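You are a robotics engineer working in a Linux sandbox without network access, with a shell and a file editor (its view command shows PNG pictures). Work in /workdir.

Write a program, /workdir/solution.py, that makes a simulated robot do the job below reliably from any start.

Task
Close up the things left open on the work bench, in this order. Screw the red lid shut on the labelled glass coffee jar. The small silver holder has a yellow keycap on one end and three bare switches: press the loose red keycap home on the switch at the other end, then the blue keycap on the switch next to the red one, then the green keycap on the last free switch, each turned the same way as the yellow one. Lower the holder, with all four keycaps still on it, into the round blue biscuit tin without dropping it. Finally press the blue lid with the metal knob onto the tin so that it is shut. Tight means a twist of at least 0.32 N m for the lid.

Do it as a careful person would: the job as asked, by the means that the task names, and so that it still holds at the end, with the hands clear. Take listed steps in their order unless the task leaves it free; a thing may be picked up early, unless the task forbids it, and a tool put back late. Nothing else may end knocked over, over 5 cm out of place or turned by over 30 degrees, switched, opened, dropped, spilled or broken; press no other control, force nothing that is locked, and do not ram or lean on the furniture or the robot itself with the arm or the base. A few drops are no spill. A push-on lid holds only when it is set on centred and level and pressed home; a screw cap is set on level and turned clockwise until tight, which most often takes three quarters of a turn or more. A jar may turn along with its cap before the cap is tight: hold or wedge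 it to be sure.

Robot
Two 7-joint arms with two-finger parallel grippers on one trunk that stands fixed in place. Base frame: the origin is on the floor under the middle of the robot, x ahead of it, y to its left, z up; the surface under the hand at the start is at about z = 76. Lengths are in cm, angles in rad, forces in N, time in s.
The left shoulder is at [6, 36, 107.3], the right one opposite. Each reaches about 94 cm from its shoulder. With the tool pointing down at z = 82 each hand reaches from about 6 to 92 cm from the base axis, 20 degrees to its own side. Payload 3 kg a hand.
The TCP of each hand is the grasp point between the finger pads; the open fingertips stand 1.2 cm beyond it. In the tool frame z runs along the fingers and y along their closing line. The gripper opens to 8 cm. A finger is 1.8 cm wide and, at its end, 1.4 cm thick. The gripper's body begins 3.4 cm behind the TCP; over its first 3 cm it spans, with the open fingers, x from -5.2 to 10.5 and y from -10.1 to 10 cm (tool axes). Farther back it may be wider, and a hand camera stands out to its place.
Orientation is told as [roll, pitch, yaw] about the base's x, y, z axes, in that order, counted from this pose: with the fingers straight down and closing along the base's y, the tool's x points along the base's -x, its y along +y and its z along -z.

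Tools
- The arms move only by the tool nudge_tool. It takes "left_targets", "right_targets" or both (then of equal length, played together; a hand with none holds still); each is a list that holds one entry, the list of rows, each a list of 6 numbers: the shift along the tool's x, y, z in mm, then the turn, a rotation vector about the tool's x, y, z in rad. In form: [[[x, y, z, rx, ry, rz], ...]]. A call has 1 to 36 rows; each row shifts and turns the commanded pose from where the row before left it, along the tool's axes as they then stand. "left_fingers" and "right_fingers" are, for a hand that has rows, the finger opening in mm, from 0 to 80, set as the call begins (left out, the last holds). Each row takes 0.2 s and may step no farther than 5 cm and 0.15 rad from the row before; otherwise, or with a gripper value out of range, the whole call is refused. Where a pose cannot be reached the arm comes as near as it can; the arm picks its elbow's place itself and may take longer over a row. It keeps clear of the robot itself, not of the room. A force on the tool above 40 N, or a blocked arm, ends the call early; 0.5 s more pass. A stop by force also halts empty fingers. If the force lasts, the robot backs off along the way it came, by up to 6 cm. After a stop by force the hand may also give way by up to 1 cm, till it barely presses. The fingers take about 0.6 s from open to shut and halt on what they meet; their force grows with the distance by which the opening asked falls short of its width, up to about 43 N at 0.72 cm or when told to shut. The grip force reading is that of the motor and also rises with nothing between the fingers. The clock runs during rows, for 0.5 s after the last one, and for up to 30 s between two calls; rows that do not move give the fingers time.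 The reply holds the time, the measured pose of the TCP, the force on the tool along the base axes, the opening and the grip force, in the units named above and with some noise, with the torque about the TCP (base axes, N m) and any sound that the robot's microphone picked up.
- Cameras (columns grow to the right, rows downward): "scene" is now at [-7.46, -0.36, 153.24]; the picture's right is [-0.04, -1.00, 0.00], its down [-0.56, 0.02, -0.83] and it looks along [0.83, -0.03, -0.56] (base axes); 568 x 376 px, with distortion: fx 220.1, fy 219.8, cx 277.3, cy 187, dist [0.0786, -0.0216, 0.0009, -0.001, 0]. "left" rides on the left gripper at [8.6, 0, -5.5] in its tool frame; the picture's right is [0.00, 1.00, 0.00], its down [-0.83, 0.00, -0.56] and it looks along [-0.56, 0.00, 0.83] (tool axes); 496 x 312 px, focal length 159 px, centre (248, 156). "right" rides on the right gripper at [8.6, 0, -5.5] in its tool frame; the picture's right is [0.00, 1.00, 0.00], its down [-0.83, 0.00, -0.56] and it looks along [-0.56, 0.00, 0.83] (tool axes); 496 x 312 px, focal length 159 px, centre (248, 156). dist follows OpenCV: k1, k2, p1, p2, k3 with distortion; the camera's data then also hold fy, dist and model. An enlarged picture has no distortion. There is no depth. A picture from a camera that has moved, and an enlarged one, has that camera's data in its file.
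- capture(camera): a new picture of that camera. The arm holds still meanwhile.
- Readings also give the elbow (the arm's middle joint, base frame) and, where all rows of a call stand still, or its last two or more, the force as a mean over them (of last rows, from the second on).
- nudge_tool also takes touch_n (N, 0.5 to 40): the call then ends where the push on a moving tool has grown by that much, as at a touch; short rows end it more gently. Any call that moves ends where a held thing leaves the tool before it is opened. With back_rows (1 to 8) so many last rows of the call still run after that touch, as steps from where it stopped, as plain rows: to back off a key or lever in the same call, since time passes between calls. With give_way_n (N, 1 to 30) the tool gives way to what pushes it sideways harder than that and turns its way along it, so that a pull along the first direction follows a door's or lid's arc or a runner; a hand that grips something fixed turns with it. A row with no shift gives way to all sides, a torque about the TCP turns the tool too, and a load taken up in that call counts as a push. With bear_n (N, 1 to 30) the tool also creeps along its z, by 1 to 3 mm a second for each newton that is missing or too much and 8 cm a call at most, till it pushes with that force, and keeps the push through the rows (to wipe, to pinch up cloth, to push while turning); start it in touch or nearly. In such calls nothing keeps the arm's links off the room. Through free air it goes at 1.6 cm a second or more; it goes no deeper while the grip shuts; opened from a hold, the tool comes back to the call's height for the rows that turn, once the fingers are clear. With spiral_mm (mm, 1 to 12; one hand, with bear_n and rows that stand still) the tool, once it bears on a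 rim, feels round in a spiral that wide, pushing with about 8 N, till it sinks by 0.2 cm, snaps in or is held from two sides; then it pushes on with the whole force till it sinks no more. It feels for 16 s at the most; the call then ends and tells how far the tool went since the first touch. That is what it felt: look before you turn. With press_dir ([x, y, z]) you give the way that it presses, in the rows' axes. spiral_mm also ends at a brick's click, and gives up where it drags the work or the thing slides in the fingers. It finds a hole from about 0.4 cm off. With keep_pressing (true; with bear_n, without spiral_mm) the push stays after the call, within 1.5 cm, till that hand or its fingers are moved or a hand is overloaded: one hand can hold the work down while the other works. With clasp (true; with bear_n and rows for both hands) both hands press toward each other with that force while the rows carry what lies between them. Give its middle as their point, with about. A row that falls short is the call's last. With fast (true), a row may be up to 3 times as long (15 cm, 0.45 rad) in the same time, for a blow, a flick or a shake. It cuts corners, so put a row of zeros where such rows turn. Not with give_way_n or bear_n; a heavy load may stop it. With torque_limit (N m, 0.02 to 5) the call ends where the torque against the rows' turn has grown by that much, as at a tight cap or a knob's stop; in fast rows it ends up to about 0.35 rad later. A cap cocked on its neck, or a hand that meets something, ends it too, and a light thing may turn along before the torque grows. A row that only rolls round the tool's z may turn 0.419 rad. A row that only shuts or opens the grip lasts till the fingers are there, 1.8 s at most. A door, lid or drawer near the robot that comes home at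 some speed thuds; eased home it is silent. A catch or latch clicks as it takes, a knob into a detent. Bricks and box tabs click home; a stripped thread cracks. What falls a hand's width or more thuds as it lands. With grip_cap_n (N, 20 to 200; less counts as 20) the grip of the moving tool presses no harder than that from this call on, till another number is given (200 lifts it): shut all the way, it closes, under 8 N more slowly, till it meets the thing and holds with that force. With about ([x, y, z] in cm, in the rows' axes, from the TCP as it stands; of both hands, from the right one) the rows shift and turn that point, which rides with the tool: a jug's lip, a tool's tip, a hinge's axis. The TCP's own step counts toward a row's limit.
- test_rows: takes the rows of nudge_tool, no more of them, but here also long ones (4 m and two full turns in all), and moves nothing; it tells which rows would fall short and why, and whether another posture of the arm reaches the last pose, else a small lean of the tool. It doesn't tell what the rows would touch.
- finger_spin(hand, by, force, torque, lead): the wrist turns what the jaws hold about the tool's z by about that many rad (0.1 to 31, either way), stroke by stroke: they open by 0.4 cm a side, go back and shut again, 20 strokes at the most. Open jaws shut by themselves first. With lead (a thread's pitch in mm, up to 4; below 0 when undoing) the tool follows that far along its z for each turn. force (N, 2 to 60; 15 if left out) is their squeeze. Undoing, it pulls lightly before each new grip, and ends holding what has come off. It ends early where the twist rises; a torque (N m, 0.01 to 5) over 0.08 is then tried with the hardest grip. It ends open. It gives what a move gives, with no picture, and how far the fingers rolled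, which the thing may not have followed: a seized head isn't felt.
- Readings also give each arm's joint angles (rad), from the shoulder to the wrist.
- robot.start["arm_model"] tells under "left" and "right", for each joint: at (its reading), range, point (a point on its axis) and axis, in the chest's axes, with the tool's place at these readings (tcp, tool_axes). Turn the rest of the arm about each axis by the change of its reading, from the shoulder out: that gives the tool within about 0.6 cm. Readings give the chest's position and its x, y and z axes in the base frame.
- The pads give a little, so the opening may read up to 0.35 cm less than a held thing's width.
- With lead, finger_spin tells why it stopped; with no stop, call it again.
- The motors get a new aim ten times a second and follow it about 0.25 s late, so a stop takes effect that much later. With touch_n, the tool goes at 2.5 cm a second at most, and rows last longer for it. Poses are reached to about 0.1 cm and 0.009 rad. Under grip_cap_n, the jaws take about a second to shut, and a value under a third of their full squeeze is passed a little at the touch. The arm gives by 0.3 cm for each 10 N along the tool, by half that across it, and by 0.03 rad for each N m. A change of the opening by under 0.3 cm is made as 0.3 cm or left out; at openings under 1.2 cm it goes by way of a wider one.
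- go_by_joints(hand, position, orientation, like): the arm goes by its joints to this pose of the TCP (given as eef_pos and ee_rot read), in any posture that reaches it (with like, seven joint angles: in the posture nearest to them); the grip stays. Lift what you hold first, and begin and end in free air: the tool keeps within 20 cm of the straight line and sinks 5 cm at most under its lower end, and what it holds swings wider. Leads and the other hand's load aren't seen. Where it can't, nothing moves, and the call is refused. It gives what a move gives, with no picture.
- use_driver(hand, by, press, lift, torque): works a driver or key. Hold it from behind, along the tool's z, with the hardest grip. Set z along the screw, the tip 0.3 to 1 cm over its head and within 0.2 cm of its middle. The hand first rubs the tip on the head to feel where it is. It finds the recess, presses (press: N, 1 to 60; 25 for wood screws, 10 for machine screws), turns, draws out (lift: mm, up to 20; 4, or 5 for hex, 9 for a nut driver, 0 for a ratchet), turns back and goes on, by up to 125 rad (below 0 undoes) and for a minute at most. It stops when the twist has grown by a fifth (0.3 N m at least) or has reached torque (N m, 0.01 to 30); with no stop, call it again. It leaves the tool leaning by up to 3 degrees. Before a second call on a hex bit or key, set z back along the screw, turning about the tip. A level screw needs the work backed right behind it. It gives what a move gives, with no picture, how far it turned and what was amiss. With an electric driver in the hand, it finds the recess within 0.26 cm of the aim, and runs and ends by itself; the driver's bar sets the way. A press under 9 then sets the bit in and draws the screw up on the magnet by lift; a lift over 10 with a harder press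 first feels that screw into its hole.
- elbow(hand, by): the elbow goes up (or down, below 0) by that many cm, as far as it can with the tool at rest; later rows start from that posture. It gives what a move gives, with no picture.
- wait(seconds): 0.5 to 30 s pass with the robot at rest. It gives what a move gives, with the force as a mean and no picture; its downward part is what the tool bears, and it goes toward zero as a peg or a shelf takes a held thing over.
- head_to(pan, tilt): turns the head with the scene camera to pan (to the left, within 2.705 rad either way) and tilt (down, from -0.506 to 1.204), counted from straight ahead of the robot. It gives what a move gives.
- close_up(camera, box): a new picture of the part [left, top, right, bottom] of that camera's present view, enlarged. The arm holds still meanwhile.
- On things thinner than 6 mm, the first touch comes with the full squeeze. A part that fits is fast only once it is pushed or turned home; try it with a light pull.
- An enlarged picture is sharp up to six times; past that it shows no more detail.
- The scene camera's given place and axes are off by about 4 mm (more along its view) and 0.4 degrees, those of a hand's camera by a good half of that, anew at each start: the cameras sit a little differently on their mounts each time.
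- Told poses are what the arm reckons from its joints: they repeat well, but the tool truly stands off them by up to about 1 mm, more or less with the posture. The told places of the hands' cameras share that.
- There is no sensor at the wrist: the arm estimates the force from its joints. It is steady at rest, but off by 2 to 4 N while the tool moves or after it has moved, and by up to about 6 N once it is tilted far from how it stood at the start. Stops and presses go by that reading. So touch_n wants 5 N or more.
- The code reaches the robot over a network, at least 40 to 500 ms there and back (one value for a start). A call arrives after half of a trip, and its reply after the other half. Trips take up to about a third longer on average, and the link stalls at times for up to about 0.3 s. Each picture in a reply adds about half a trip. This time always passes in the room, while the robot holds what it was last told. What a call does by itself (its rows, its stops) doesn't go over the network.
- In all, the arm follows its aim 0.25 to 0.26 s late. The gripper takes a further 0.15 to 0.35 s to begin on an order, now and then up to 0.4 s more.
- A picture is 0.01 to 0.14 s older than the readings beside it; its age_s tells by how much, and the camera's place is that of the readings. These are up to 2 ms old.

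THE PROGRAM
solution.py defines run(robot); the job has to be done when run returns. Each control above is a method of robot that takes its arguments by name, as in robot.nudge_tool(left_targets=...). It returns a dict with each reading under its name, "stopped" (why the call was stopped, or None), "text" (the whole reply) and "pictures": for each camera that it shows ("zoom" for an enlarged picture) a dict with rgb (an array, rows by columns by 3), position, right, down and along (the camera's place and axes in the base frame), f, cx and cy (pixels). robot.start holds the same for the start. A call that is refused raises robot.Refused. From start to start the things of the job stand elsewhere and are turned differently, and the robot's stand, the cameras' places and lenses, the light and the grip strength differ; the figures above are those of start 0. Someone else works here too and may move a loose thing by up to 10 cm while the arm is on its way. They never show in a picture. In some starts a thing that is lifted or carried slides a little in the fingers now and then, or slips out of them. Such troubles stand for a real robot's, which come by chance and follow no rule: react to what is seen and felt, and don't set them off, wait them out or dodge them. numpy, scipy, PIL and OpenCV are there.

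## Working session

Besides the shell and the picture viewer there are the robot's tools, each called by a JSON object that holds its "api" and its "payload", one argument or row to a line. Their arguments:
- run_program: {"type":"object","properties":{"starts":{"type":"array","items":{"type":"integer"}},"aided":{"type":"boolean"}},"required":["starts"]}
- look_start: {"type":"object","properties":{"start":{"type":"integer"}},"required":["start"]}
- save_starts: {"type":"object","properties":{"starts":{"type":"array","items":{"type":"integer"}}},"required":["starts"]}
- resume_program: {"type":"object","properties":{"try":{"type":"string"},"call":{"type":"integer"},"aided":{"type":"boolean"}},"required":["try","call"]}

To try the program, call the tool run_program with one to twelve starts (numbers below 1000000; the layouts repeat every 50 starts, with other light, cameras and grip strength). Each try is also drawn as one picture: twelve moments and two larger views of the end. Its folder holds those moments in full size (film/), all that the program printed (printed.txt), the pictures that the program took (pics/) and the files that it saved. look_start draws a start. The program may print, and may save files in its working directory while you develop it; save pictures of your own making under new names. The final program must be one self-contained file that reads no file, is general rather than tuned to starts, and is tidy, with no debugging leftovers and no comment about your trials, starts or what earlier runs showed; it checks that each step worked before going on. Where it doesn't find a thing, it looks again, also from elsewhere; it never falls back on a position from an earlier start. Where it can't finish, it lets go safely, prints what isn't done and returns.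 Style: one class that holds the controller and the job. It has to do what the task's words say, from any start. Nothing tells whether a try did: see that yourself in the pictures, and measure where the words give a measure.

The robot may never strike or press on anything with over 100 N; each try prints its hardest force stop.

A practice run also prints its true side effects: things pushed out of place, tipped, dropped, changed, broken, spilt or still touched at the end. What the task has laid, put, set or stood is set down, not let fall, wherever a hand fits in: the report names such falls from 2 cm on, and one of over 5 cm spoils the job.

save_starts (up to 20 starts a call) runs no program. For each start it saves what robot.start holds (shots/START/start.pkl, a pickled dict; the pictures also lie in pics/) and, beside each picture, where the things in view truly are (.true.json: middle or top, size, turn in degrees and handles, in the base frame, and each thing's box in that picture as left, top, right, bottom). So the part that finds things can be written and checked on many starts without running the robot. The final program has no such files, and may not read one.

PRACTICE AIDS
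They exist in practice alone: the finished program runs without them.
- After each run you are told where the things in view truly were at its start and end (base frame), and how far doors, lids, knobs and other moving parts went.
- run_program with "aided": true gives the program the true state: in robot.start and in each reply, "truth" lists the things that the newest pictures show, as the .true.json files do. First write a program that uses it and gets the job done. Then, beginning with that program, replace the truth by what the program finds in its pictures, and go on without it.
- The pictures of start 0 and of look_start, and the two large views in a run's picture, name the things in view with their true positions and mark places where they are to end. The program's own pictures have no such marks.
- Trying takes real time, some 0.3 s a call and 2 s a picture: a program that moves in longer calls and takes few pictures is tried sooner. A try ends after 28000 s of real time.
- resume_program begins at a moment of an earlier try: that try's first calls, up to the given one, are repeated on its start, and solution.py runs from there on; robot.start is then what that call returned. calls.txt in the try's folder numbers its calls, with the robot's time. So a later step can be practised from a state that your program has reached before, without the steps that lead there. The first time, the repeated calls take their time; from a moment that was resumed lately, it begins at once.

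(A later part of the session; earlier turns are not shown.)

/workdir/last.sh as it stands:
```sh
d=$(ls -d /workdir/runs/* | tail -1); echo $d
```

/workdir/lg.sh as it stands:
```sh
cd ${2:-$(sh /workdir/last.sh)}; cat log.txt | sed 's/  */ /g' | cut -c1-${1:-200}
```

{"api": "run_program", "payload": {
  "starts": [0],
  "aided": true
}}

```text
start 0: the program ran to its end; ended at 422 s after 299 calls; force stops 0; side effects: none; picture: runs/024_start0/film.png
truly, at the start (base frame, cm): coffee jar middle [53.9, 33.1, 84.1], turned 173.0 degrees; keycap holder middle [71.3, 8.0, 77.0], turned -10.0 degrees; biscuit tin middle [70.0, -17.0, 80.2], turned -90.0 degrees; lid middle [49.0, 24.0, 77.3], turned -90.0 degrees; lid middle [50.5, -6.0, 77.7], turned -90.0 degrees; blue keycap middle [61.0, 20.0, 76.5], turned 0.0 degrees; spare direction pad middle [58.1, -47.1, 80.3], slid to -0.0 (shut 0.0, open 0.2); spare blue thumb stick middle [57.2, -49.0, 81.1], turned to 0.0 degrees (shut 0.0, open 22.0); green keycap middle [69.0, 0.0, 76.5], turned 0.0 degrees; spare back bumper middle [60.5, -48.0, 79.8], slid to -0.0 (shut 0.0, open 0.1); red keycap middle [69.0, 20.0, 76.5], turned 0.0 degrees; game controller middle [55.9, -52.0, 78.2], turned -90.0 degrees; spare orange thumb stick middle [57.2, -54.7, 81.1], turned to 0.0 degrees (shut 0.0, open 22.0); test button middle [75.0, 36.2, 78.1], slid to -0.0 (shut 0.0, open 0.2); cell tester middle [75.0, 34.0, 77.8], turned -90.0 degrees; yellow keycap middle [75.1, 7.3, 78.5], turned -10.0 degrees
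truly, at the end (base frame, cm): coffee jar middle [53.9, 33.2, 84.1], turned 141.0 degrees; keycap holder middle [69.4, -13.0, 77.4], turned -180.0 degrees; biscuit tin middle [70.0, -17.1, 80.2], turned -90.0 degrees; lid middle [53.9, 33.2, 91.3], turned 31.0 degrees; cross screwdriver middle [45.0, -55.0, 77.5], turned -90.0 degrees; game controller middle [55.9, -52.0, 78.2], turned -90.0 degrees
truly, parts that move: spare direction pad slides from 0 (shut) to 2 (open) mm: -0 at the start, -0 to -0 on the way, -0 at the end; spare blue thumb stick turns from 0 (shut) to 22 (open) degrees: 0 at the start, 0 to 0 on the way, 0 at the end; spare back bumper slides from 0 (shut) to 1 (open) mm: -0 at the start, -0 to -0 on the way, -0 at the end; spare orange thumb stick turns from 0 (shut) to 22 (open) degrees: 0 at the start, 0 to 0 on the way, 0 at the end; test button slides from 0 (shut) to 2 (open) mm: -0 at the start, -0 to -0 on the way, -0 at the end; spare next bumper slides from 0 (shut) to 1 (open) mm: -0 at the start, -0 to -0 on the way, -0 at the end; charger switch turns from 10 (shut) to -10 (open) degrees: 10 at the start, 10 to 10 on the way, 10 at the end; kitchen scale tare button slides from 0 (shut) to 2 (open) mm: -0 at the start, -0 to -0 on the way, -0 at the end
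done: finding the things
done: screwing the jar shut
done: fitting the red keycap
trouble: the blue keycap is not well in the fingers
done: fitting the blue keycap
done: fitting the green keycap
done: lowering the holder into the tin
done: shutting the tin
done: standing the jar back
```

```bash
cd /workdir; cat $(sh last.sh)/printed.txt | head -30; sh lg.sh 190 | grep -v "capture\|close_up" | tail -n +12 | head -70
```

```text
done: finding the things
done: screwing the jar shut
done: fitting the red keycap
trouble: the blue keycap is not well in the fingers
done: fitting the blue keycap
done: fitting the green keycap
done: lowering the holder into the tin
done: shutting the tin
done: standing the jar back
 21 36.6 r survey_views<survey<_run_code [ 56.01 -22.02 105.95 0. 0. -0. ] F [-0.2, 0.0, -0.8] Tz -0.13 g 8.0 0.0 
 24 39.2 r travel<park<travel [ 37.97 -44. 107.93 -0. 0. 0. ] F [1.4, -3.2, -0.4] Tz 0.01 g 8.0 0.1 
 25 42.5 l travel<reach_for<put_lid_on [48.94 23.96 86. 0.53 -0. 0. ] F [0.3, 1.0, -0.1] Tz -0.04 g 8.0 0.0 
 28 43.4 l take<put_lid_on<close_jar [48.91 23.99 85.99 0.53 -0. 0. ] F [0.3, 0.7, 0.0] Tz -0.01 g 8.0 0.0 
 29 44.2 l settle<take<put_lid_on [49. 23.98 86. 0.53 -0. 0. ] F [0.1, 1.3, -0.2] Tz -0.15 g 8.0 0.2 
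 30 48.4 l lower<take<put_lid_on [49.06 24.06 78.05 0.52 -0. 0. ] F [0.4, -0.7, 0.8] Tz 0.01 g 8.0 0.1 
 31 49.1 l settle<take<put_lid_on [49. 24. 78.06 0.53 -0. 0. ] F [0.8, -0.3, 0.4] Tz -0.05 g 8.0 0.0 
 32 49.9 l settle<take<put_lid_on [48.99 24.01 78.04 0.53 -0. 0. ] F [0.5, -0.4, 0.3] Tz -0.05 g 8.0 0.1 
 33 51.9 l set_fingers<take<put_lid_on [48.99 24.01 78.04 0.53 -0. 0. ] F [0.5, -0.4, 0.3] Tz -0.05 g 6.47 42.6 
 34 55.9 l travel<look_into_jar<put_lid_on [53.91 40.09 97.77 1.56 0. 0. ] F [1.6, 0.5, -0.7] Tz 0.04 g 6.47 42.6 ([53.9, 40.1, 97.1], 0) 
 in hand [0.09 0.01 0.67] tilt 0
 38 58.0 l travel<put_lid_on<close_jar [53.95 33.16 95.21 1.63 -0. 0. ] F [0.4, -0.4, 0.0] Tz 0.11 g 6.47 42.9 ([54.0, 33.1, 94.5], 0) 
 39 58.8 l settle<put_lid_on<close_jar [53.86 33.19 95.18 1.64 -0. 0. ] F [0.7, -0.2, -0.3] Tz 0.04 g 6.47 42.8 ([53.9, 33.1, 94.5], 0) 
 40 62.1 l lower<put_lid_on<close_jar [53.86 33.15 92.39 1.64 -0. 0. ] F [-0.6, -0.3, 1.9] Tz 0.17 g 6.47 42.9 ([53.9, 33.1, 91.7], 0) ['stopped in row 13 (left hand): the force on the tool 
 41 63.2 l run_lid_down<close_jar<_run_code [53.89 33.15 92.39 1.64 -0. 0. ] F [-2.8, 0.1, 11.5] Tz 0.17 g 6.47 43.0 ([54.0, 33.1, 91.7], 0) 
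 42 71.0 l run_lid_down<close_jar<_run_code [53.92 33.33 92.12 -3.3 0. -0.01] F [-1.0, 3.6, 10.6] Tz 0.11 g 6.47 42.8 ([54.0, 33.3, 91.4], 0) 
 43 72.2 l run_lid_down<close_jar<_run_code [53.9 33.33 92.11 -3.31 0. -0.01] F [0.6, 2.3, 0.3] Tz -0.02 g 6.47 42.9 ([54.0, 33.3, 91.4], 0) 
 44 73.7 l set_fingers<let_go<run_lid_down [53.87 33.24 92.03 -3.31 -0.01 0.01] F [-0.1, 1.1, 0.0] Tz -0.1 g 7.97 0.0 
 45 74.9 l let_go<run_lid_down<close_jar [53.95 33.24 95.58 -3.31 -0.01 0.01] F [1.0, 0.0, -1.6] Tz -0.14 g 7.97 0.1 
 46 82.7 l travel<reach_for<tighten_lid [53.9 33.25 99.02 1.05 0. -0. ] F [1.4, 0.6, 0.0] Tz -0.01 g 7.97 0.0 
 49 83.7 l take<tighten_lid<close_jar [53.9 33.22 99.03 1.05 0.01 -0. ] F [1.2, 0.0, -0.2] Tz -0.08 g 7.97 0.1 
 50 84.5 l settle<take<tighten_lid [53.9 33.22 99.03 1.05 0.01 -0. ] F [1.2, 0.0, -0.1] Tz -0.08 g 7.97 0.0 
 51 85.2 l settle<take<tighten_lid [53.9 33.21 99.14 1.05 -0. 0. ] F [1.4, -0.6, 0.6] Tz 0.08 g 7.97 0.0 
 52 86.0 l settle<take<tighten_lid [53.9 33.21 99.13 1.04 -0. 0. ] F [1.3, -0.8, 0.6] Tz 0.05 g 7.97 0.0 
 53 89.8 l lower<take<tighten_lid [53.93 33.26 92.04 1.05 -0. 0. ] F [0.8, -0.5, -1.1] Tz 0.1 g 7.97 0.1 
 54 90.5 l settle<take<tighten_lid [53.94 33.25 92.05 1.05 -0. 0. ] F [0.8, -0.4, -1.1] Tz 0.09 g 7.97 0.1 
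 55 91.3 l settle<take<tighten_lid [53.82 33.16 92.08 1.04 0.01 0. ] F [0.1, -0.1, -1.2] Tz -0.02 g 7.97 0.0 
 56 92.1 l settle<take<tighten_lid [53.91 33.21 92.11 1.05 0. 0. ] F [0.9, 0.1, -0.7] Tz 0.0 g 7.97 0.1 
 57 94.0 l set_fingers<take<tighten_lid [53.88 33.19 92.11 1.05 0. 0. ] F [0.3, 0.4, -0.9] Tz -0.03 g 6.47 42.4 
 58 95.6 l set_fingers<tighten_lid<close_jar [53.88 33.19 92.11 1.05 0. 0. ] F [0.8, 0.0, -0.8] Tz -0.03 g 7.97 0.1 
 59 96.3 l tighten_lid<close_jar<_run_code [53.88 33.2 92.11 1.12 0. 0. ] F [1.4, 1.3, -0.9] Tz -0.18 g 7.97 0.1 
 60 100.6 r swing_to<brace_jar<tighten_lid [42.07 24.89 97.27 3.76 1.5 -0. ] F [2.0, -4.0, 2.2] Tz 0.44 g 8.0 0.1 
 61 101.7 r brace_jar<tighten_lid<close_jar [46.96 28.23 89.41 3.76 1.5 0. ] F [-0.7, -3.2, 1.9] Tz 0.19 g 8.0 0.0 
 62 108.1 r brace_jar<tighten_lid<close_jar [53.16 32.63 82.43 3.76 1.5 0. ] F [0.9, -4.4, -0.6] Tz 0.39 g 8.0 0.1 
 63 109.9 r set_fingers<brace_jar<tighten_lid [53.17 32.62 82.43 3.76 1.5 0. ] F [0.7, -4.4, -0.2] Tz 0.41 g 7.19 42.9 
 64 111.8 l set_fingers<twist_tight<tighten_lid [53.86 33.22 92.08 1.12 0. 0. ] F [0.4, 1.1, -1.1] Tz -0.11 g 6.5 42.1 
 65 115.1 l twist_tight<tighten_lid<close_jar [53.85 33.2 92.06 0.83 0. 0. ] F [1.7, 0.5, 0.7] Tz -0.14 g 6.5 42.7 ['stopped in row 8 (left hand): the torque grew by the amount asked; the co
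 66 116.5 l twist_tight<tighten_lid<close_jar [53.82 33.2 92.06 0.78 0. 0. ] F [-0.3, 0.3, 0.0] Tz -0.04 g 6.5 42.4 ['stopped in row 3 (left hand): the torque grew by the amount asked; the c
 67 118.0 l set_fingers<twist_tight<tighten_lid [53.82 33.2 92.06 0.78 0. 0. ] F [0.2, 0.6, -0.2] Tz -0.04 g 8.0 0.1 
 68 119.6 r set_fingers<release_jar<tighten_lid [53.15 32.61 82.4 3.72 1.51 -0. ] F [0.8, -1.7, -0.1] Tz 0.09 g 8.0 0.1 
 69 122.2 r release_jar<tighten_lid<close_jar [46.9 28.46 89.36 3.72 1.51 -0. ] F [0.3, -3.1, -0.4] Tz 0.2 g 8.0 0.1 
 70 123.4 r release_jar<tighten_lid<close_jar [41.8 25.15 97.35 3.72 1.51 -0. ] F [0.6, -4.6, -0.8] Tz 0.22 g 8.0 0.0 
 71 127.5 r swing_to<release_jar<tighten_lid [ 38.02 -44. 107.98 -0. 0. -0. ] F [0.3, -2.4, 1.0] Tz -0.18 g 8.0 0.1 
 72 128.3 l tighten_lid<close_jar<_run_code [53.78 33.21 96.12 0.78 0. 0. ] F [0.1, 0.1, 0.1] Tz -0.21 g 8.0 0.1 
 73 134.1 l travel<reach_for<relocate [69.07 20.02 81.66 -1.57 -0. 0. ] F [0.5, 2.0, 0.1] Tz -0.12 g 2.81 0.0 
 76 135.1 l take<relocate<fit_keycap [69.06 20.05 81.66 -1.57 0. 0. ] F [0.6, 2.2, -0.1] Tz -0.16 g 2.81 0.1 
 77 135.8 l settle<take<relocate [69.06 20.05 81.67 -1.57 0. 0. ] F [0.6, 2.1, -0.1] Tz -0.17 g 2.81 0.1 
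 78 136.6 l settle<take<relocate [68.96 20.05 81.76 -1.57 0. 0. ] F [0.6, 1.7, 0.0] Tz -0.14 g 2.81 0.1 
 79 137.3 l settle<take<relocate [69.05 19.99 81.7 -1.57 0. 0. ] F [0.6, 1.2, 0.4] Tz -0.23 g 2.81 0.0 
 80 139.9 l lower<pinch_keycap<take [69.03 19.91 77.6 -1.57 -0. 0. ] F [0.7, 1.1, 0.7] Tz -0.05 g 2.81 0.0 
 81 140.7 l settle<pinch_keycap<take [69.02 20.03 77.6 -1.57 0. 0. ] F [0.5, 1.4, 0.4] Tz -0.07 g 2.81 0.0 
 82 142.6 l pinch_keycap<take<relocate [69.04 19.98 77.16 -1.57 0. -0. ] F [-2.4, 2.2, 7.5] Tz 0.12 g 2.84 0.6 
 83 143.6 l pinch_keycap<take<relocate [69.02 19.98 77.17 -1.57 0. 0. ] F [0.3, 1.8, 3.5] Tz 0.12 g 2.81 0.1 
 84 144.8 l set_fingers<pinch_keycap<take [69.02 19.97 77.17 -1.57 0. -0. ] F [0.3, 1.7, 3.8] Tz 0.15 g 1.74 1.0 
 85 146.1 l set_fingers<pinch_keycap<take [69.03 19.96 77.21 -1.57 0. -0. ] F [-0.1, 1.6, 4.4] Tz -0.07 g 1.59 15.6 
 86 147.9 l pinch_keycap<take<relocate [69.02 19.98 77.6 -1.57 0. -0. ] F [1.6, 1.2, 0.3] Tz -0.06 g 1.62 15.5 
 87 149.1 l travel<set_down<relocate [68.97 18.58 77.83 -1.57 0. -0. ] F [-0.2, 1.1, -0.1] Tz -0.11 g 1.62 16.0 ([69.0, 18.6, 77.1], 0) 
 88 150.8 l lower<set_down<relocate [68.97 18.56 77.21 -1.57 0. -0. ] F [-0.2, 0.7, 2.9] Tz -0.04 g 1.59 15.9 ([69.0, 18.6, 76.5], 0) 
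 89 152.2 l set_fingers<let_go<set_down [68.97 18.57 77.16 -1.57 0. -0. ] F [0.4, 0.9, 2.3] Tz -0.03 g 2.81 0.3 
 90 153.5 l let_go<set_down<relocate [68.96 18.5 80.63 -1.57 0. -0. ] F [-0.2, 1.3, -1.2] Tz -0.16 g 2.81 0.2 
 93 157.4 l travel<reach_for<fit_keycap [68.99 18.73 81.66 0.01 -0. 0. ] F [1.6, 0.3, 1.2] Tz 0.08 g 2.81 0.1 
 96 158.4 l take<fit_keycap<_run_code [68.98 18.69 81.69 0. -0. 0. ] F [1.6, 0.2, 1.2] Tz 0.07 g 2.81 0.1 
 97 159.1 l settle<take<fit_keycap [68.98 18.59 81.68 0. -0. 0. ] F [1.7, 0.6, 1.4] Tz 0.01 g 2.81 0.0 
 98 161.7 l lower<pinch_keycap<take [69.04 18.62 77.61 0. -0. 0. ] F [-0.1, 0.3, 0.1] Tz 0.0 g 2.81 0.0 
 99 163.7 l pinch_keycap<take<fit_keycap [69.03 18.61 77.21 0. -0. 0. ] F [-1.4, 1.1, 6.6] Tz 0.25 g 2.81 0.0 
100 164.7 l pinch_keycap<take<fit_keycap [69.03 18.61 77.21 0. -0. 0. ] F [1.2, 0.9, 0.7] Tz 0.26 g 2.81 0.0 
101 166.0 l set_fingers<pinch_keycap<take [69.03 18.61 77.21 0. -0. 0. ] F [1.2, 0.9, 0.1] Tz 0.25 g 1.71 0.2 
102 167.2 l set_fingers<pinch_keycap<take [69.03 18.59 77.25 0. -0. 0. ] F [1.5, 1.0, 1.8] Tz 0.29 g 1.62 16.9 
103 168.9 l pinch_keycap<take<fit_keycap [69. 18.58 77.64 0. -0. 0. ] F [1.1, 1.0, -0.3] Tz -0.18 g 1.62 16.4 
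104 171.7 l travel<hover_over_switch<fit_keycap [67.44 8.66 81.36 -0.17 -0. -0.01] F [0.2, 0.1, -0.6] Tz -0.04 g 1.62 16.6 ([67.4, 8.5, 80.7], 6) 
```

```bash
cd /workdir; sh lg.sh 175 | grep -v "capture\|close_up\|settle" | awk '$1>104 || $1=="in" || $1=="TROUBLE"' | grep -v "pinch_keycap\|reach_for\| take<" | sed 's/<_run_code//' | head -90
```

```text
 in hand [0.09 0.01 0.67] tilt 0
 in hand [ 0.01 -0.16 0.66] tilt 6
108 173.1 l fit_keycap<_run_module_as_main [67.51 8.65 79.97 -0.17 0. -0. ] F [0.1, 0.7, 0.4] Tz -0.22 g 1.62 16.8 ([67.5, 8.5, 79.3], 6) 
109 175.1 l fit_keycap<_run_module_as_main [67.56 8.68 79.24 -0.17 -0. -0.01] F [0.5, 1.9, 5.3] Tz 0.05 g 1.62 16.9 ([67.5, 8.5, 78.6], 6) 
110 176.7 l press<fit_keycap [67.56 8.68 79.19 -0.17 -0. -0.01] F [1.2, 2.1, 8.4] Tz 0.05 g 1.62 16.7 ([67.5, 8.5, 78.5], 6) 
111 178.0 l press<fit_keycap [67.61 8.6 79.07 -0.17 -0.01 -0. ] F [0.4, 0.4, 10.9] Tz -0.15 g 1.62 16.7 ([67.6, 8.4, 78.4], 6) 
112 179.3 l press<fit_keycap [67.54 8.67 79.1 -0.17 -0. 0. ] F [1.0, 1.5, 3.3] Tz -0.16 g 1.62 16.7 ([67.5, 8.5, 78.4], 6) 
113 180.7 l fit_keycap<_run_module_as_main [67.45 8.65 80.15 -0.17 0. 0. ] F [0.1, 1.5, 0.3] Tz -0.07 g 1.62 16.7 ([67.4, 8.5, 79.5], 6) 
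114 181.9 l travel<hover_over_switch<fit_keycap [67.48 8.67 81.37 -0.17 -0. 0. ] F [1.2, 0.5, -0.6] Tz -0.12 g 1.62 17.0 ([67.5, 8.5, 80.7], 6) 
 in hand [ 0.05 -0.18 0.67] tilt 6
118 183.3 l fit_keycap<_run_module_as_main [67.63 8.52 79.95 -0.17 0. 0. ] F [0.5, 0.9, -0.6] Tz -0.06 g 1.62 16.8 ([67.6, 8.4, 79.3], 6) 
119 185.3 l fit_keycap<_run_module_as_main [67.66 8.53 79.22 -0.17 -0. -0. ] F [-1.4, 0.1, 4.6] Tz 0.14 g 1.62 16.5 ([67.7, 8.4, 78.6], 6) 
120 186.9 l press<fit_keycap [67.66 8.53 79.18 -0.17 -0.01 -0. ] F [-0.7, 0.3, 7.9] Tz 0.1 g 1.62 16.6 ([67.7, 8.4, 78.5], 6) 
121 188.3 l press<fit_keycap [67.73 8.53 79.04 -0.17 -0.01 -0. ] F [-0.9, -1.5, 9.2] Tz 0.03 g 1.62 16.7 ([67.7, 8.4, 78.4], 5) 
122 189.4 l press<fit_keycap [67.66 8.55 79.08 -0.17 -0. 0. ] F [0.0, -0.3, 2.5] Tz -0.1 g 1.62 16.9 ([67.6, 8.4, 78.4], 5) 
123 190.8 l fit_keycap<_run_module_as_main [67.59 8.56 80.18 -0.17 0. 0. ] F [-0.2, 0.0, 0.9] Tz -0.13 g 1.62 17.1 ([67.6, 8.4, 79.5], 6) 
124 191.9 l travel<hover_over_switch<fit_keycap [67.59 8.56 81.4 -0.17 -0. 0. ] F [1.4, 0.7, -1.6] Tz -0.09 g 1.62 16.7 ([67.6, 8.4, 80.7], 6) 
 in hand [-0.04 -0.16 0.7 ] tilt 6
128 193.4 l fit_keycap<_run_module_as_main [67.65 8.46 79.98 -0.15 0. 0. ] F [2.7, -0.8, -0.9] Tz 0.11 g 1.62 16.5 ([67.6, 8.3, 79.3], 6) 
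131 196.9 l fit_keycap<_run_module_as_main [67.63 8.46 79.24 -0.16 0. -0. ] F [1.3, 0.1, 4.9] Tz 0.19 g 1.62 16.6 ([67.6, 8.3, 78.6], 5) 
132 198.4 l press<fit_keycap [67.67 8.42 79.07 -0.16 -0. -0. ] F [1.8, 0.1, 4.3] Tz 0.11 g 1.62 16.3 ([67.6, 8.3, 78.4], 5) 
133 199.8 l press<fit_keycap [67.68 8.39 79.04 -0.16 -0. -0. ] F [0.6, 1.1, 10.8] Tz 0.09 g 1.62 17.5 ([67.6, 8.3, 78.4], 5) ['heard: snap']
134 201.0 l press<fit_keycap [67.63 8.4 79.1 -0.16 0. -0. ] F [0.1, 0.6, 4.1] Tz 0.06 g 1.62 16.5 ([67.6, 8.3, 78.5], 5) 
135 202.5 l set_fingers<let_go<fit_keycap [67.65 8.42 79.02 -0.15 0. -0. ] F [1.7, 0.5, 0.7] Tz 0.02 g 2.81 0.1 
136 203.7 l let_go<fit_keycap [67.59 8.45 82.49 -0.15 0. -0. ] F [1.2, 1.0, -2.0] Tz -0.17 g 2.81 0.1 
TROUBLE the blue keycap is not well in the fingers
149 219.3 l set_fingers<recover [60.93 20.03 77.61 -0. -0. 0. ] F [1.2, 0.9, -0.2] Tz -0.03 g 2.67 0.1 
150 222.1 l recover<_run_module_as_main [60.91 20.1 98.02 -0. -0. 0. ] F [3.4, -0.2, 0.7] Tz -0.19 g 2.67 0.1 
151 225.3 l travel<park<look_around [ 38.07 44.11 107.89 -0. -0. -0. ] F [0.0, 0.8, 0.1] Tz 0.01 g 2.67 0.1 
168 246.5 l travel<hover_over_switch<fit_keycap [70.2 8. 81.28 -0.15 0. -0.01] F [0.6, -0.4, -1.3] Tz 0.01 g 1.62 16.0 ([70.2, 8.0, 80.6], 7) 
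 in hand [-0.02 -0.09 0.58] tilt 7
172 247.9 l fit_keycap<_run_module_as_main [70.14 7.96 79.9 -0.15 0. -0.01] F [0.8, 0.0, -0.6] Tz -0.01 g 1.62 16.3 ([70.1, 7.9, 79.3], 7) 
175 251.4 l fit_keycap<_run_module_as_main [70.27 7.88 79.21 -0.15 0. 0. ] F [0.0, -0.2, 3.7] Tz 0.05 g 1.62 16.0 ([70.2, 7.8, 78.6], 6) 
176 253.0 l press<fit_keycap [70.29 7.87 79.16 -0.15 0. 0. ] F [-0.8, 0.0, 8.0] Tz 0.08 g 1.62 16.5 ([70.3, 7.8, 78.5], 6) 
177 254.4 l press<fit_keycap [70.31 7.88 79.02 -0.16 -0.01 0. ] F [0.7, -0.3, 8.7] Tz 0.13 g 1.62 15.8 ([70.3, 7.9, 78.4], 6) 
178 255.5 l press<fit_keycap [70.23 7.89 79.04 -0.16 -0. 0. ] F [1.3, -1.1, 2.9] Tz 0.06 g 1.62 16.5 ([70.2, 7.9, 78.4], 6) 
179 256.9 l fit_keycap<_run_module_as_main [70.2 7.97 80.25 -0.16 -0. 0. ] F [1.0, -1.0, -0.2] Tz -0.12 g 1.62 16.3 ([70.2, 7.9, 79.6], 6) 
180 258.1 l travel<hover_over_switch<fit_keycap [70.17 7.93 81.38 -0.16 -0. 0. ] F [0.4, -0.3, -1.3] Tz -0.15 g 1.62 16.0 ([70.2, 7.9, 80.8], 6) 
 in hand [-0.03 -0.03 0.58] tilt 6
184 259.5 l fit_keycap<_run_module_as_main [70.18 7.96 79.97 -0.14 -0. 0. ] F [0.1, -0.2, -1.3] Tz 0.05 g 1.62 16.3 ([70.2, 7.9, 79.3], 6) 
187 263.0 l fit_keycap<_run_module_as_main [70.21 7.92 79.2 -0.13 -0. 0. ] F [0.7, 0.6, 1.8] Tz 0.1 g 1.62 16.3 ([70.2, 7.9, 78.6], 6) 
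188 264.6 l press<fit_keycap [70.23 7.91 79.15 -0.13 -0.01 0. ] F [0.7, 1.1, 6.5] Tz 0.08 g 1.62 15.8 ([70.2, 7.8, 78.5], 6) 
189 266.0 l press<fit_keycap [70.23 7.9 78.9 -0.14 -0. 0. ] F [-0.7, 1.5, 8.0] Tz 0.07 g 1.62 16.5 ([70.2, 7.8, 78.4], 0) ['heard: snap']
190 266.9 l press<fit_keycap [70.22 7.92 78.95 -0.13 -0. 0. ] F [-0.7, 1.2, 3.1] Tz 0.07 g 1.62 16.5 ([70.2, 7.8, 78.4], 0) 
191 268.5 l set_fingers<let_go<fit_keycap [70.2 7.92 78.89 -0.13 -0. 0. ] F [0.6, 1.0, 0.0] Tz -0.05 g 2.81 0.0 
192 269.6 l let_go<fit_keycap [70.18 7.87 82.32 -0.14 -0. 0. ] F [0.9, 1.8, -1.0] Tz -0.05 g 2.81 0.0 
203 285.9 l travel<set_down<relocate [69.01 1.57 77.9 -2.35 -0. -0. ] F [1.9, 0.2, 0.1] Tz 0.18 g 1.65 17.9 ([69.2, 1.5, 77.4], 16) 
204 287.7 l lower<set_down<relocate [69. 1.5 77.19 -2.35 -0. -0. ] F [1.4, 1.2, 1.5] Tz -0.01 g 1.65 17.0 ([69.2, 1.4, 76.7], 16) 
205 289.1 l set_fingers<let_go<set_down [68.99 1.5 77.18 -2.35 -0. -0. ] F [2.1, 0.7, 1.5] Tz -0.07 g 2.84 0.1 
206 290.2 l let_go<set_down<relocate [68.97 1.58 80.54 -2.35 -0. -0. ] F [0.9, 0.2, 1.1] Tz -0.1 g 2.84 0.0 
222 309.8 l travel<hover_over_switch<fit_keycap [72.76 7.51 81.37 -0.14 -0. -0. ] F [0.0, 1.2, -0.3] Tz -0.09 g 1.59 16.4 ([72.7, 7.5, 80.5], 8) 
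 in hand [ 0.06 -0.02 0.87] tilt 8
226 311.2 l fit_keycap<_run_module_as_main [72.79 7.56 79.86 -0.13 -0. -0. ] F [1.5, 0.4, 0.0] Tz 0.02 g 1.59 16.1 ([72.7, 7.5, 79.0], 8) 
230 315.4 l fit_keycap<_run_module_as_main [72.89 7.52 79.42 -0.14 0. -0. ] F [-1.7, 1.2, 7.5] Tz 0.03 g 1.59 16.2 ([72.8, 7.5, 78.5], 8) 
231 316.6 l press<fit_keycap [72.89 7.51 79.39 -0.14 -0. 0.01] F [-1.0, 0.4, 9.2] Tz 0.01 g 1.59 16.1 ([72.8, 7.5, 78.5], 8) 
232 318.0 l press<fit_keycap [72.92 7.53 79.23 -0.14 -0. 0.01] F [0.7, 0.9, 9.9] Tz 0.03 g 1.59 15.4 ([72.8, 7.5, 78.4], 6) 
233 319.1 l press<fit_keycap [72.86 7.55 79.26 -0.14 -0. 0. ] F [1.0, 0.5, 4.2] Tz 0.07 g 1.59 15.6 ([72.8, 7.5, 78.4], 6) 
234 320.5 l fit_keycap<_run_module_as_main [72.82 7.46 80.17 -0.14 0. 0.01] F [2.2, -0.6, 1.1] Tz -0.26 g 1.59 16.2 ([72.7, 7.4, 79.3], 6) 
235 321.7 l travel<hover_over_switch<fit_keycap [72.82 7.49 81.33 -0.14 0. 0.01] F [1.7, 0.7, -0.8] Tz -0.05 g 1.59 16.2 ([72.7, 7.5, 80.5], 6) 
 in hand [ 0.12 -0.01 0.83] tilt 6
239 323.1 l fit_keycap<_run_module_as_main [72.94 7.47 79.89 -0.14 0. 0.01] F [0.9, 1.5, 0.2] Tz 0.25 g 1.59 15.7 ([72.9, 7.5, 79.1], 6) 
242 326.6 l fit_keycap<_run_module_as_main [72.96 7.51 79.38 -0.14 -0. -0. ] F [0.0, 0.9, 4.8] Tz -0.02 g 1.59 16.1 ([72.9, 7.5, 78.6], 6) 
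243 327.9 l press<fit_keycap [72.98 7.5 79.34 -0.14 -0. -0. ] F [-1.2, 1.2, 7.2] Tz -0.03 g 1.59 15.6 ([72.9, 7.5, 78.5], 6) 
244 329.3 l press<fit_keycap [72.98 7.52 79.15 -0.14 -0. -0. ] F [0.8, 1.8, 7.6] Tz -0.01 g 1.59 16.0 ([72.9, 7.5, 78.4], 2) ['heard: snap']
245 330.5 l press<fit_keycap [72.98 7.54 79.23 -0.14 -0. -0. ] F [1.4, 1.4, 1.1] Tz -0.01 g 1.59 15.6 ([72.9, 7.5, 78.5], 2) 
246 332.0 l set_fingers<let_go<fit_keycap [72.98 7.53 79.23 -0.14 -0. -0. ] F [1.2, 1.2, 0.2] Tz 0.0 g 2.81 0.0 
247 333.2 l let_go<fit_keycap [72.92 7.54 82.69 -0.14 -0. -0. ] F [2.0, 0.4, -0.6] Tz -0.22 g 2.81 0.1 
248 338.0 l travel<park<travel [ 37.98 43.97 107.97 -0. -0.01 -0. ] F [0.5, -0.5, 0.7] Tz 0.07 g 2.81 0.2 
249 341.6 r travel<look_into_tin<pack_holder [ 73.96 -16.9 97.74 -0. -0. 0. ] F [-0.5, -2.8, 0.4] Tz -0.08 g 8.0 0.1 
258 354.4 r lower<take<pack_holder [72.78 7.52 78.1 3. 0.26 0. ] F [0.3, -0.5, 2.7] Tz -0.02 g 5.8 0.0 
262 358.6 r set_fingers<take<pack_holder [72.78 7.43 78.04 3. 0.26 0. ] F [0.2, -3.6, 1.9] Tz 0.06 g 4.15 42.6 
263 366.4 r travel<pack_holder [ 68.52 -13.83 88.61 0.2 0.26 0. ] F [0.2, -0.4, 0.0] Tz 0.04 g 4.15 42.8 ([69.8, -13.6, 87.5], 0) 
264 367.4 r travel<pack_holder [ 68.24 -15.25 88.64 0.01 0.26 0. ] F [0.7, -1.3, -0.9] Tz -0.19 g 4.15 43.4 ([69.5, -15.2, 87.6], 0) 
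267 369.2 r pack_holder<_run_module_as_main [ 68.24 -15.26 88.64 0. 0.26 0.39] F [1.0, -1.6, -2.7] Tz 0.12 g 4.15 43.3 ([69.5, -14.8, 87.6], 22) 
270 378.2 r pack_holder<_run_module_as_main [ 68.1 -13.6 79.11 0. 0.26 0.38] F [2.8, -1.3, 0.0] Tz 0.12 g 4.15 42.4 ([69.4, -13.2, 78.1], 22) ['stopped in row 35 (ri
271 379.9 r set_fingers<pack_holder [ 68. -13.59 79.1 0. 0.26 0.38] F [3.9, -1.0, 1.9] Tz 0.14 g 4.47 0.4 
272 381.2 r set_fingers<pack_holder [ 68.11 -13.59 79.12 0. 0.26 0.38] F [3.6, 0.7, 0.8] Tz 0.08 g 4.96 0.0 
273 383.8 r pack_holder<_run_module_as_main [ 68.13 -15.33 88.62 0. 0.26 0.38] F [1.5, -0.3, 0.7] Tz -0.05 g 4.96 0.0 
274 385.3 r pack_holder<_run_module_as_main [ 68.16 -15.29 90.67 0. -0. 0. ] F [-0.2, -0.7, -0.2] Tz -0.16 g 4.96 0.1 
275 386.7 r travel<look_into_tin<shut_tin [ 73.92 -16.98 97.58 0. 0. 0. ] F [-1.0, -2.7, 1.8] Tz 0.01 g 4.96 0.0 
285 397.4 r lower<take<shut_tin [50.49 -6.02 79.3 0. -0. -0. ] F [-1.7, -2.8, 1.3] Tz -0.16 g 4.55 0.1 
289 401.7 r set_fingers<take<shut_tin [50.5 -6.01 79.19 0. 0. 0. ] F [0.1, -1.7, 2.2] Tz 0.03 g 2.0 43.0 
290 405.7 r travel<shut_tin [ 69.93 -17.16 88.57 -0. -0. 0. ] F [0.3, -2.8, -0.9] Tz 0.09 g 2.0 43.1 ([69.9, -17.1, 87.1], 0) 
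292 409.9 r lower<shut_tin [ 70.05 -17.06 86.4 -0.01 -0. 0. ] F [2.0, -2.3, 1.0] Tz 0.09 g 2.0 43.3 ([70.0, -17.1, 84.9], 0) ['stopped in row 13 (right hand): the fo
293 411.6 r press<shut_tin [ 70.01 -17.08 86.29 -0. -0. 0. ] F [-0.3, -2.8, 6.0] Tz 0.09 g 2.0 43.4 ([70.0, -17.1, 84.8], 0) ['heard: snap']
294 412.6 r press<shut_tin [ 70.01 -17.08 86.29 -0. -0. 0. ] F [2.2, -1.9, 0.1] Tz 0.06 g 2.0 43.0 ([70.0, -17.1, 84.8], 0) 
295 414.1 r set_fingers<let_go<shut_tin [ 70.01 -17.08 86.29 0. 0. -0. ] F [2.0, -2.0, -0.1] Tz 0.0 g 4.58 0.1 
296 415.3 r let_go<shut_tin [ 70. -17.17 89.74 0. 0. 0. ] F [-0.6, -1.3, 0.3] Tz 0.05 g 4.58 0.0 
297 416.7 r set_fingers<recover<finish [ 70. -17.15 89.77 -0. 0. 0. ] F [-0.1, -0.9, 0.5] Tz 0.04 g 5.8 0.0 
298 418.4 r recover<finish [ 69.98 -17.07 97.93 -0. -0. 0. ] F [1.3, -0.9, 0.8] Tz -0.08 g 5.8 0.1 
```

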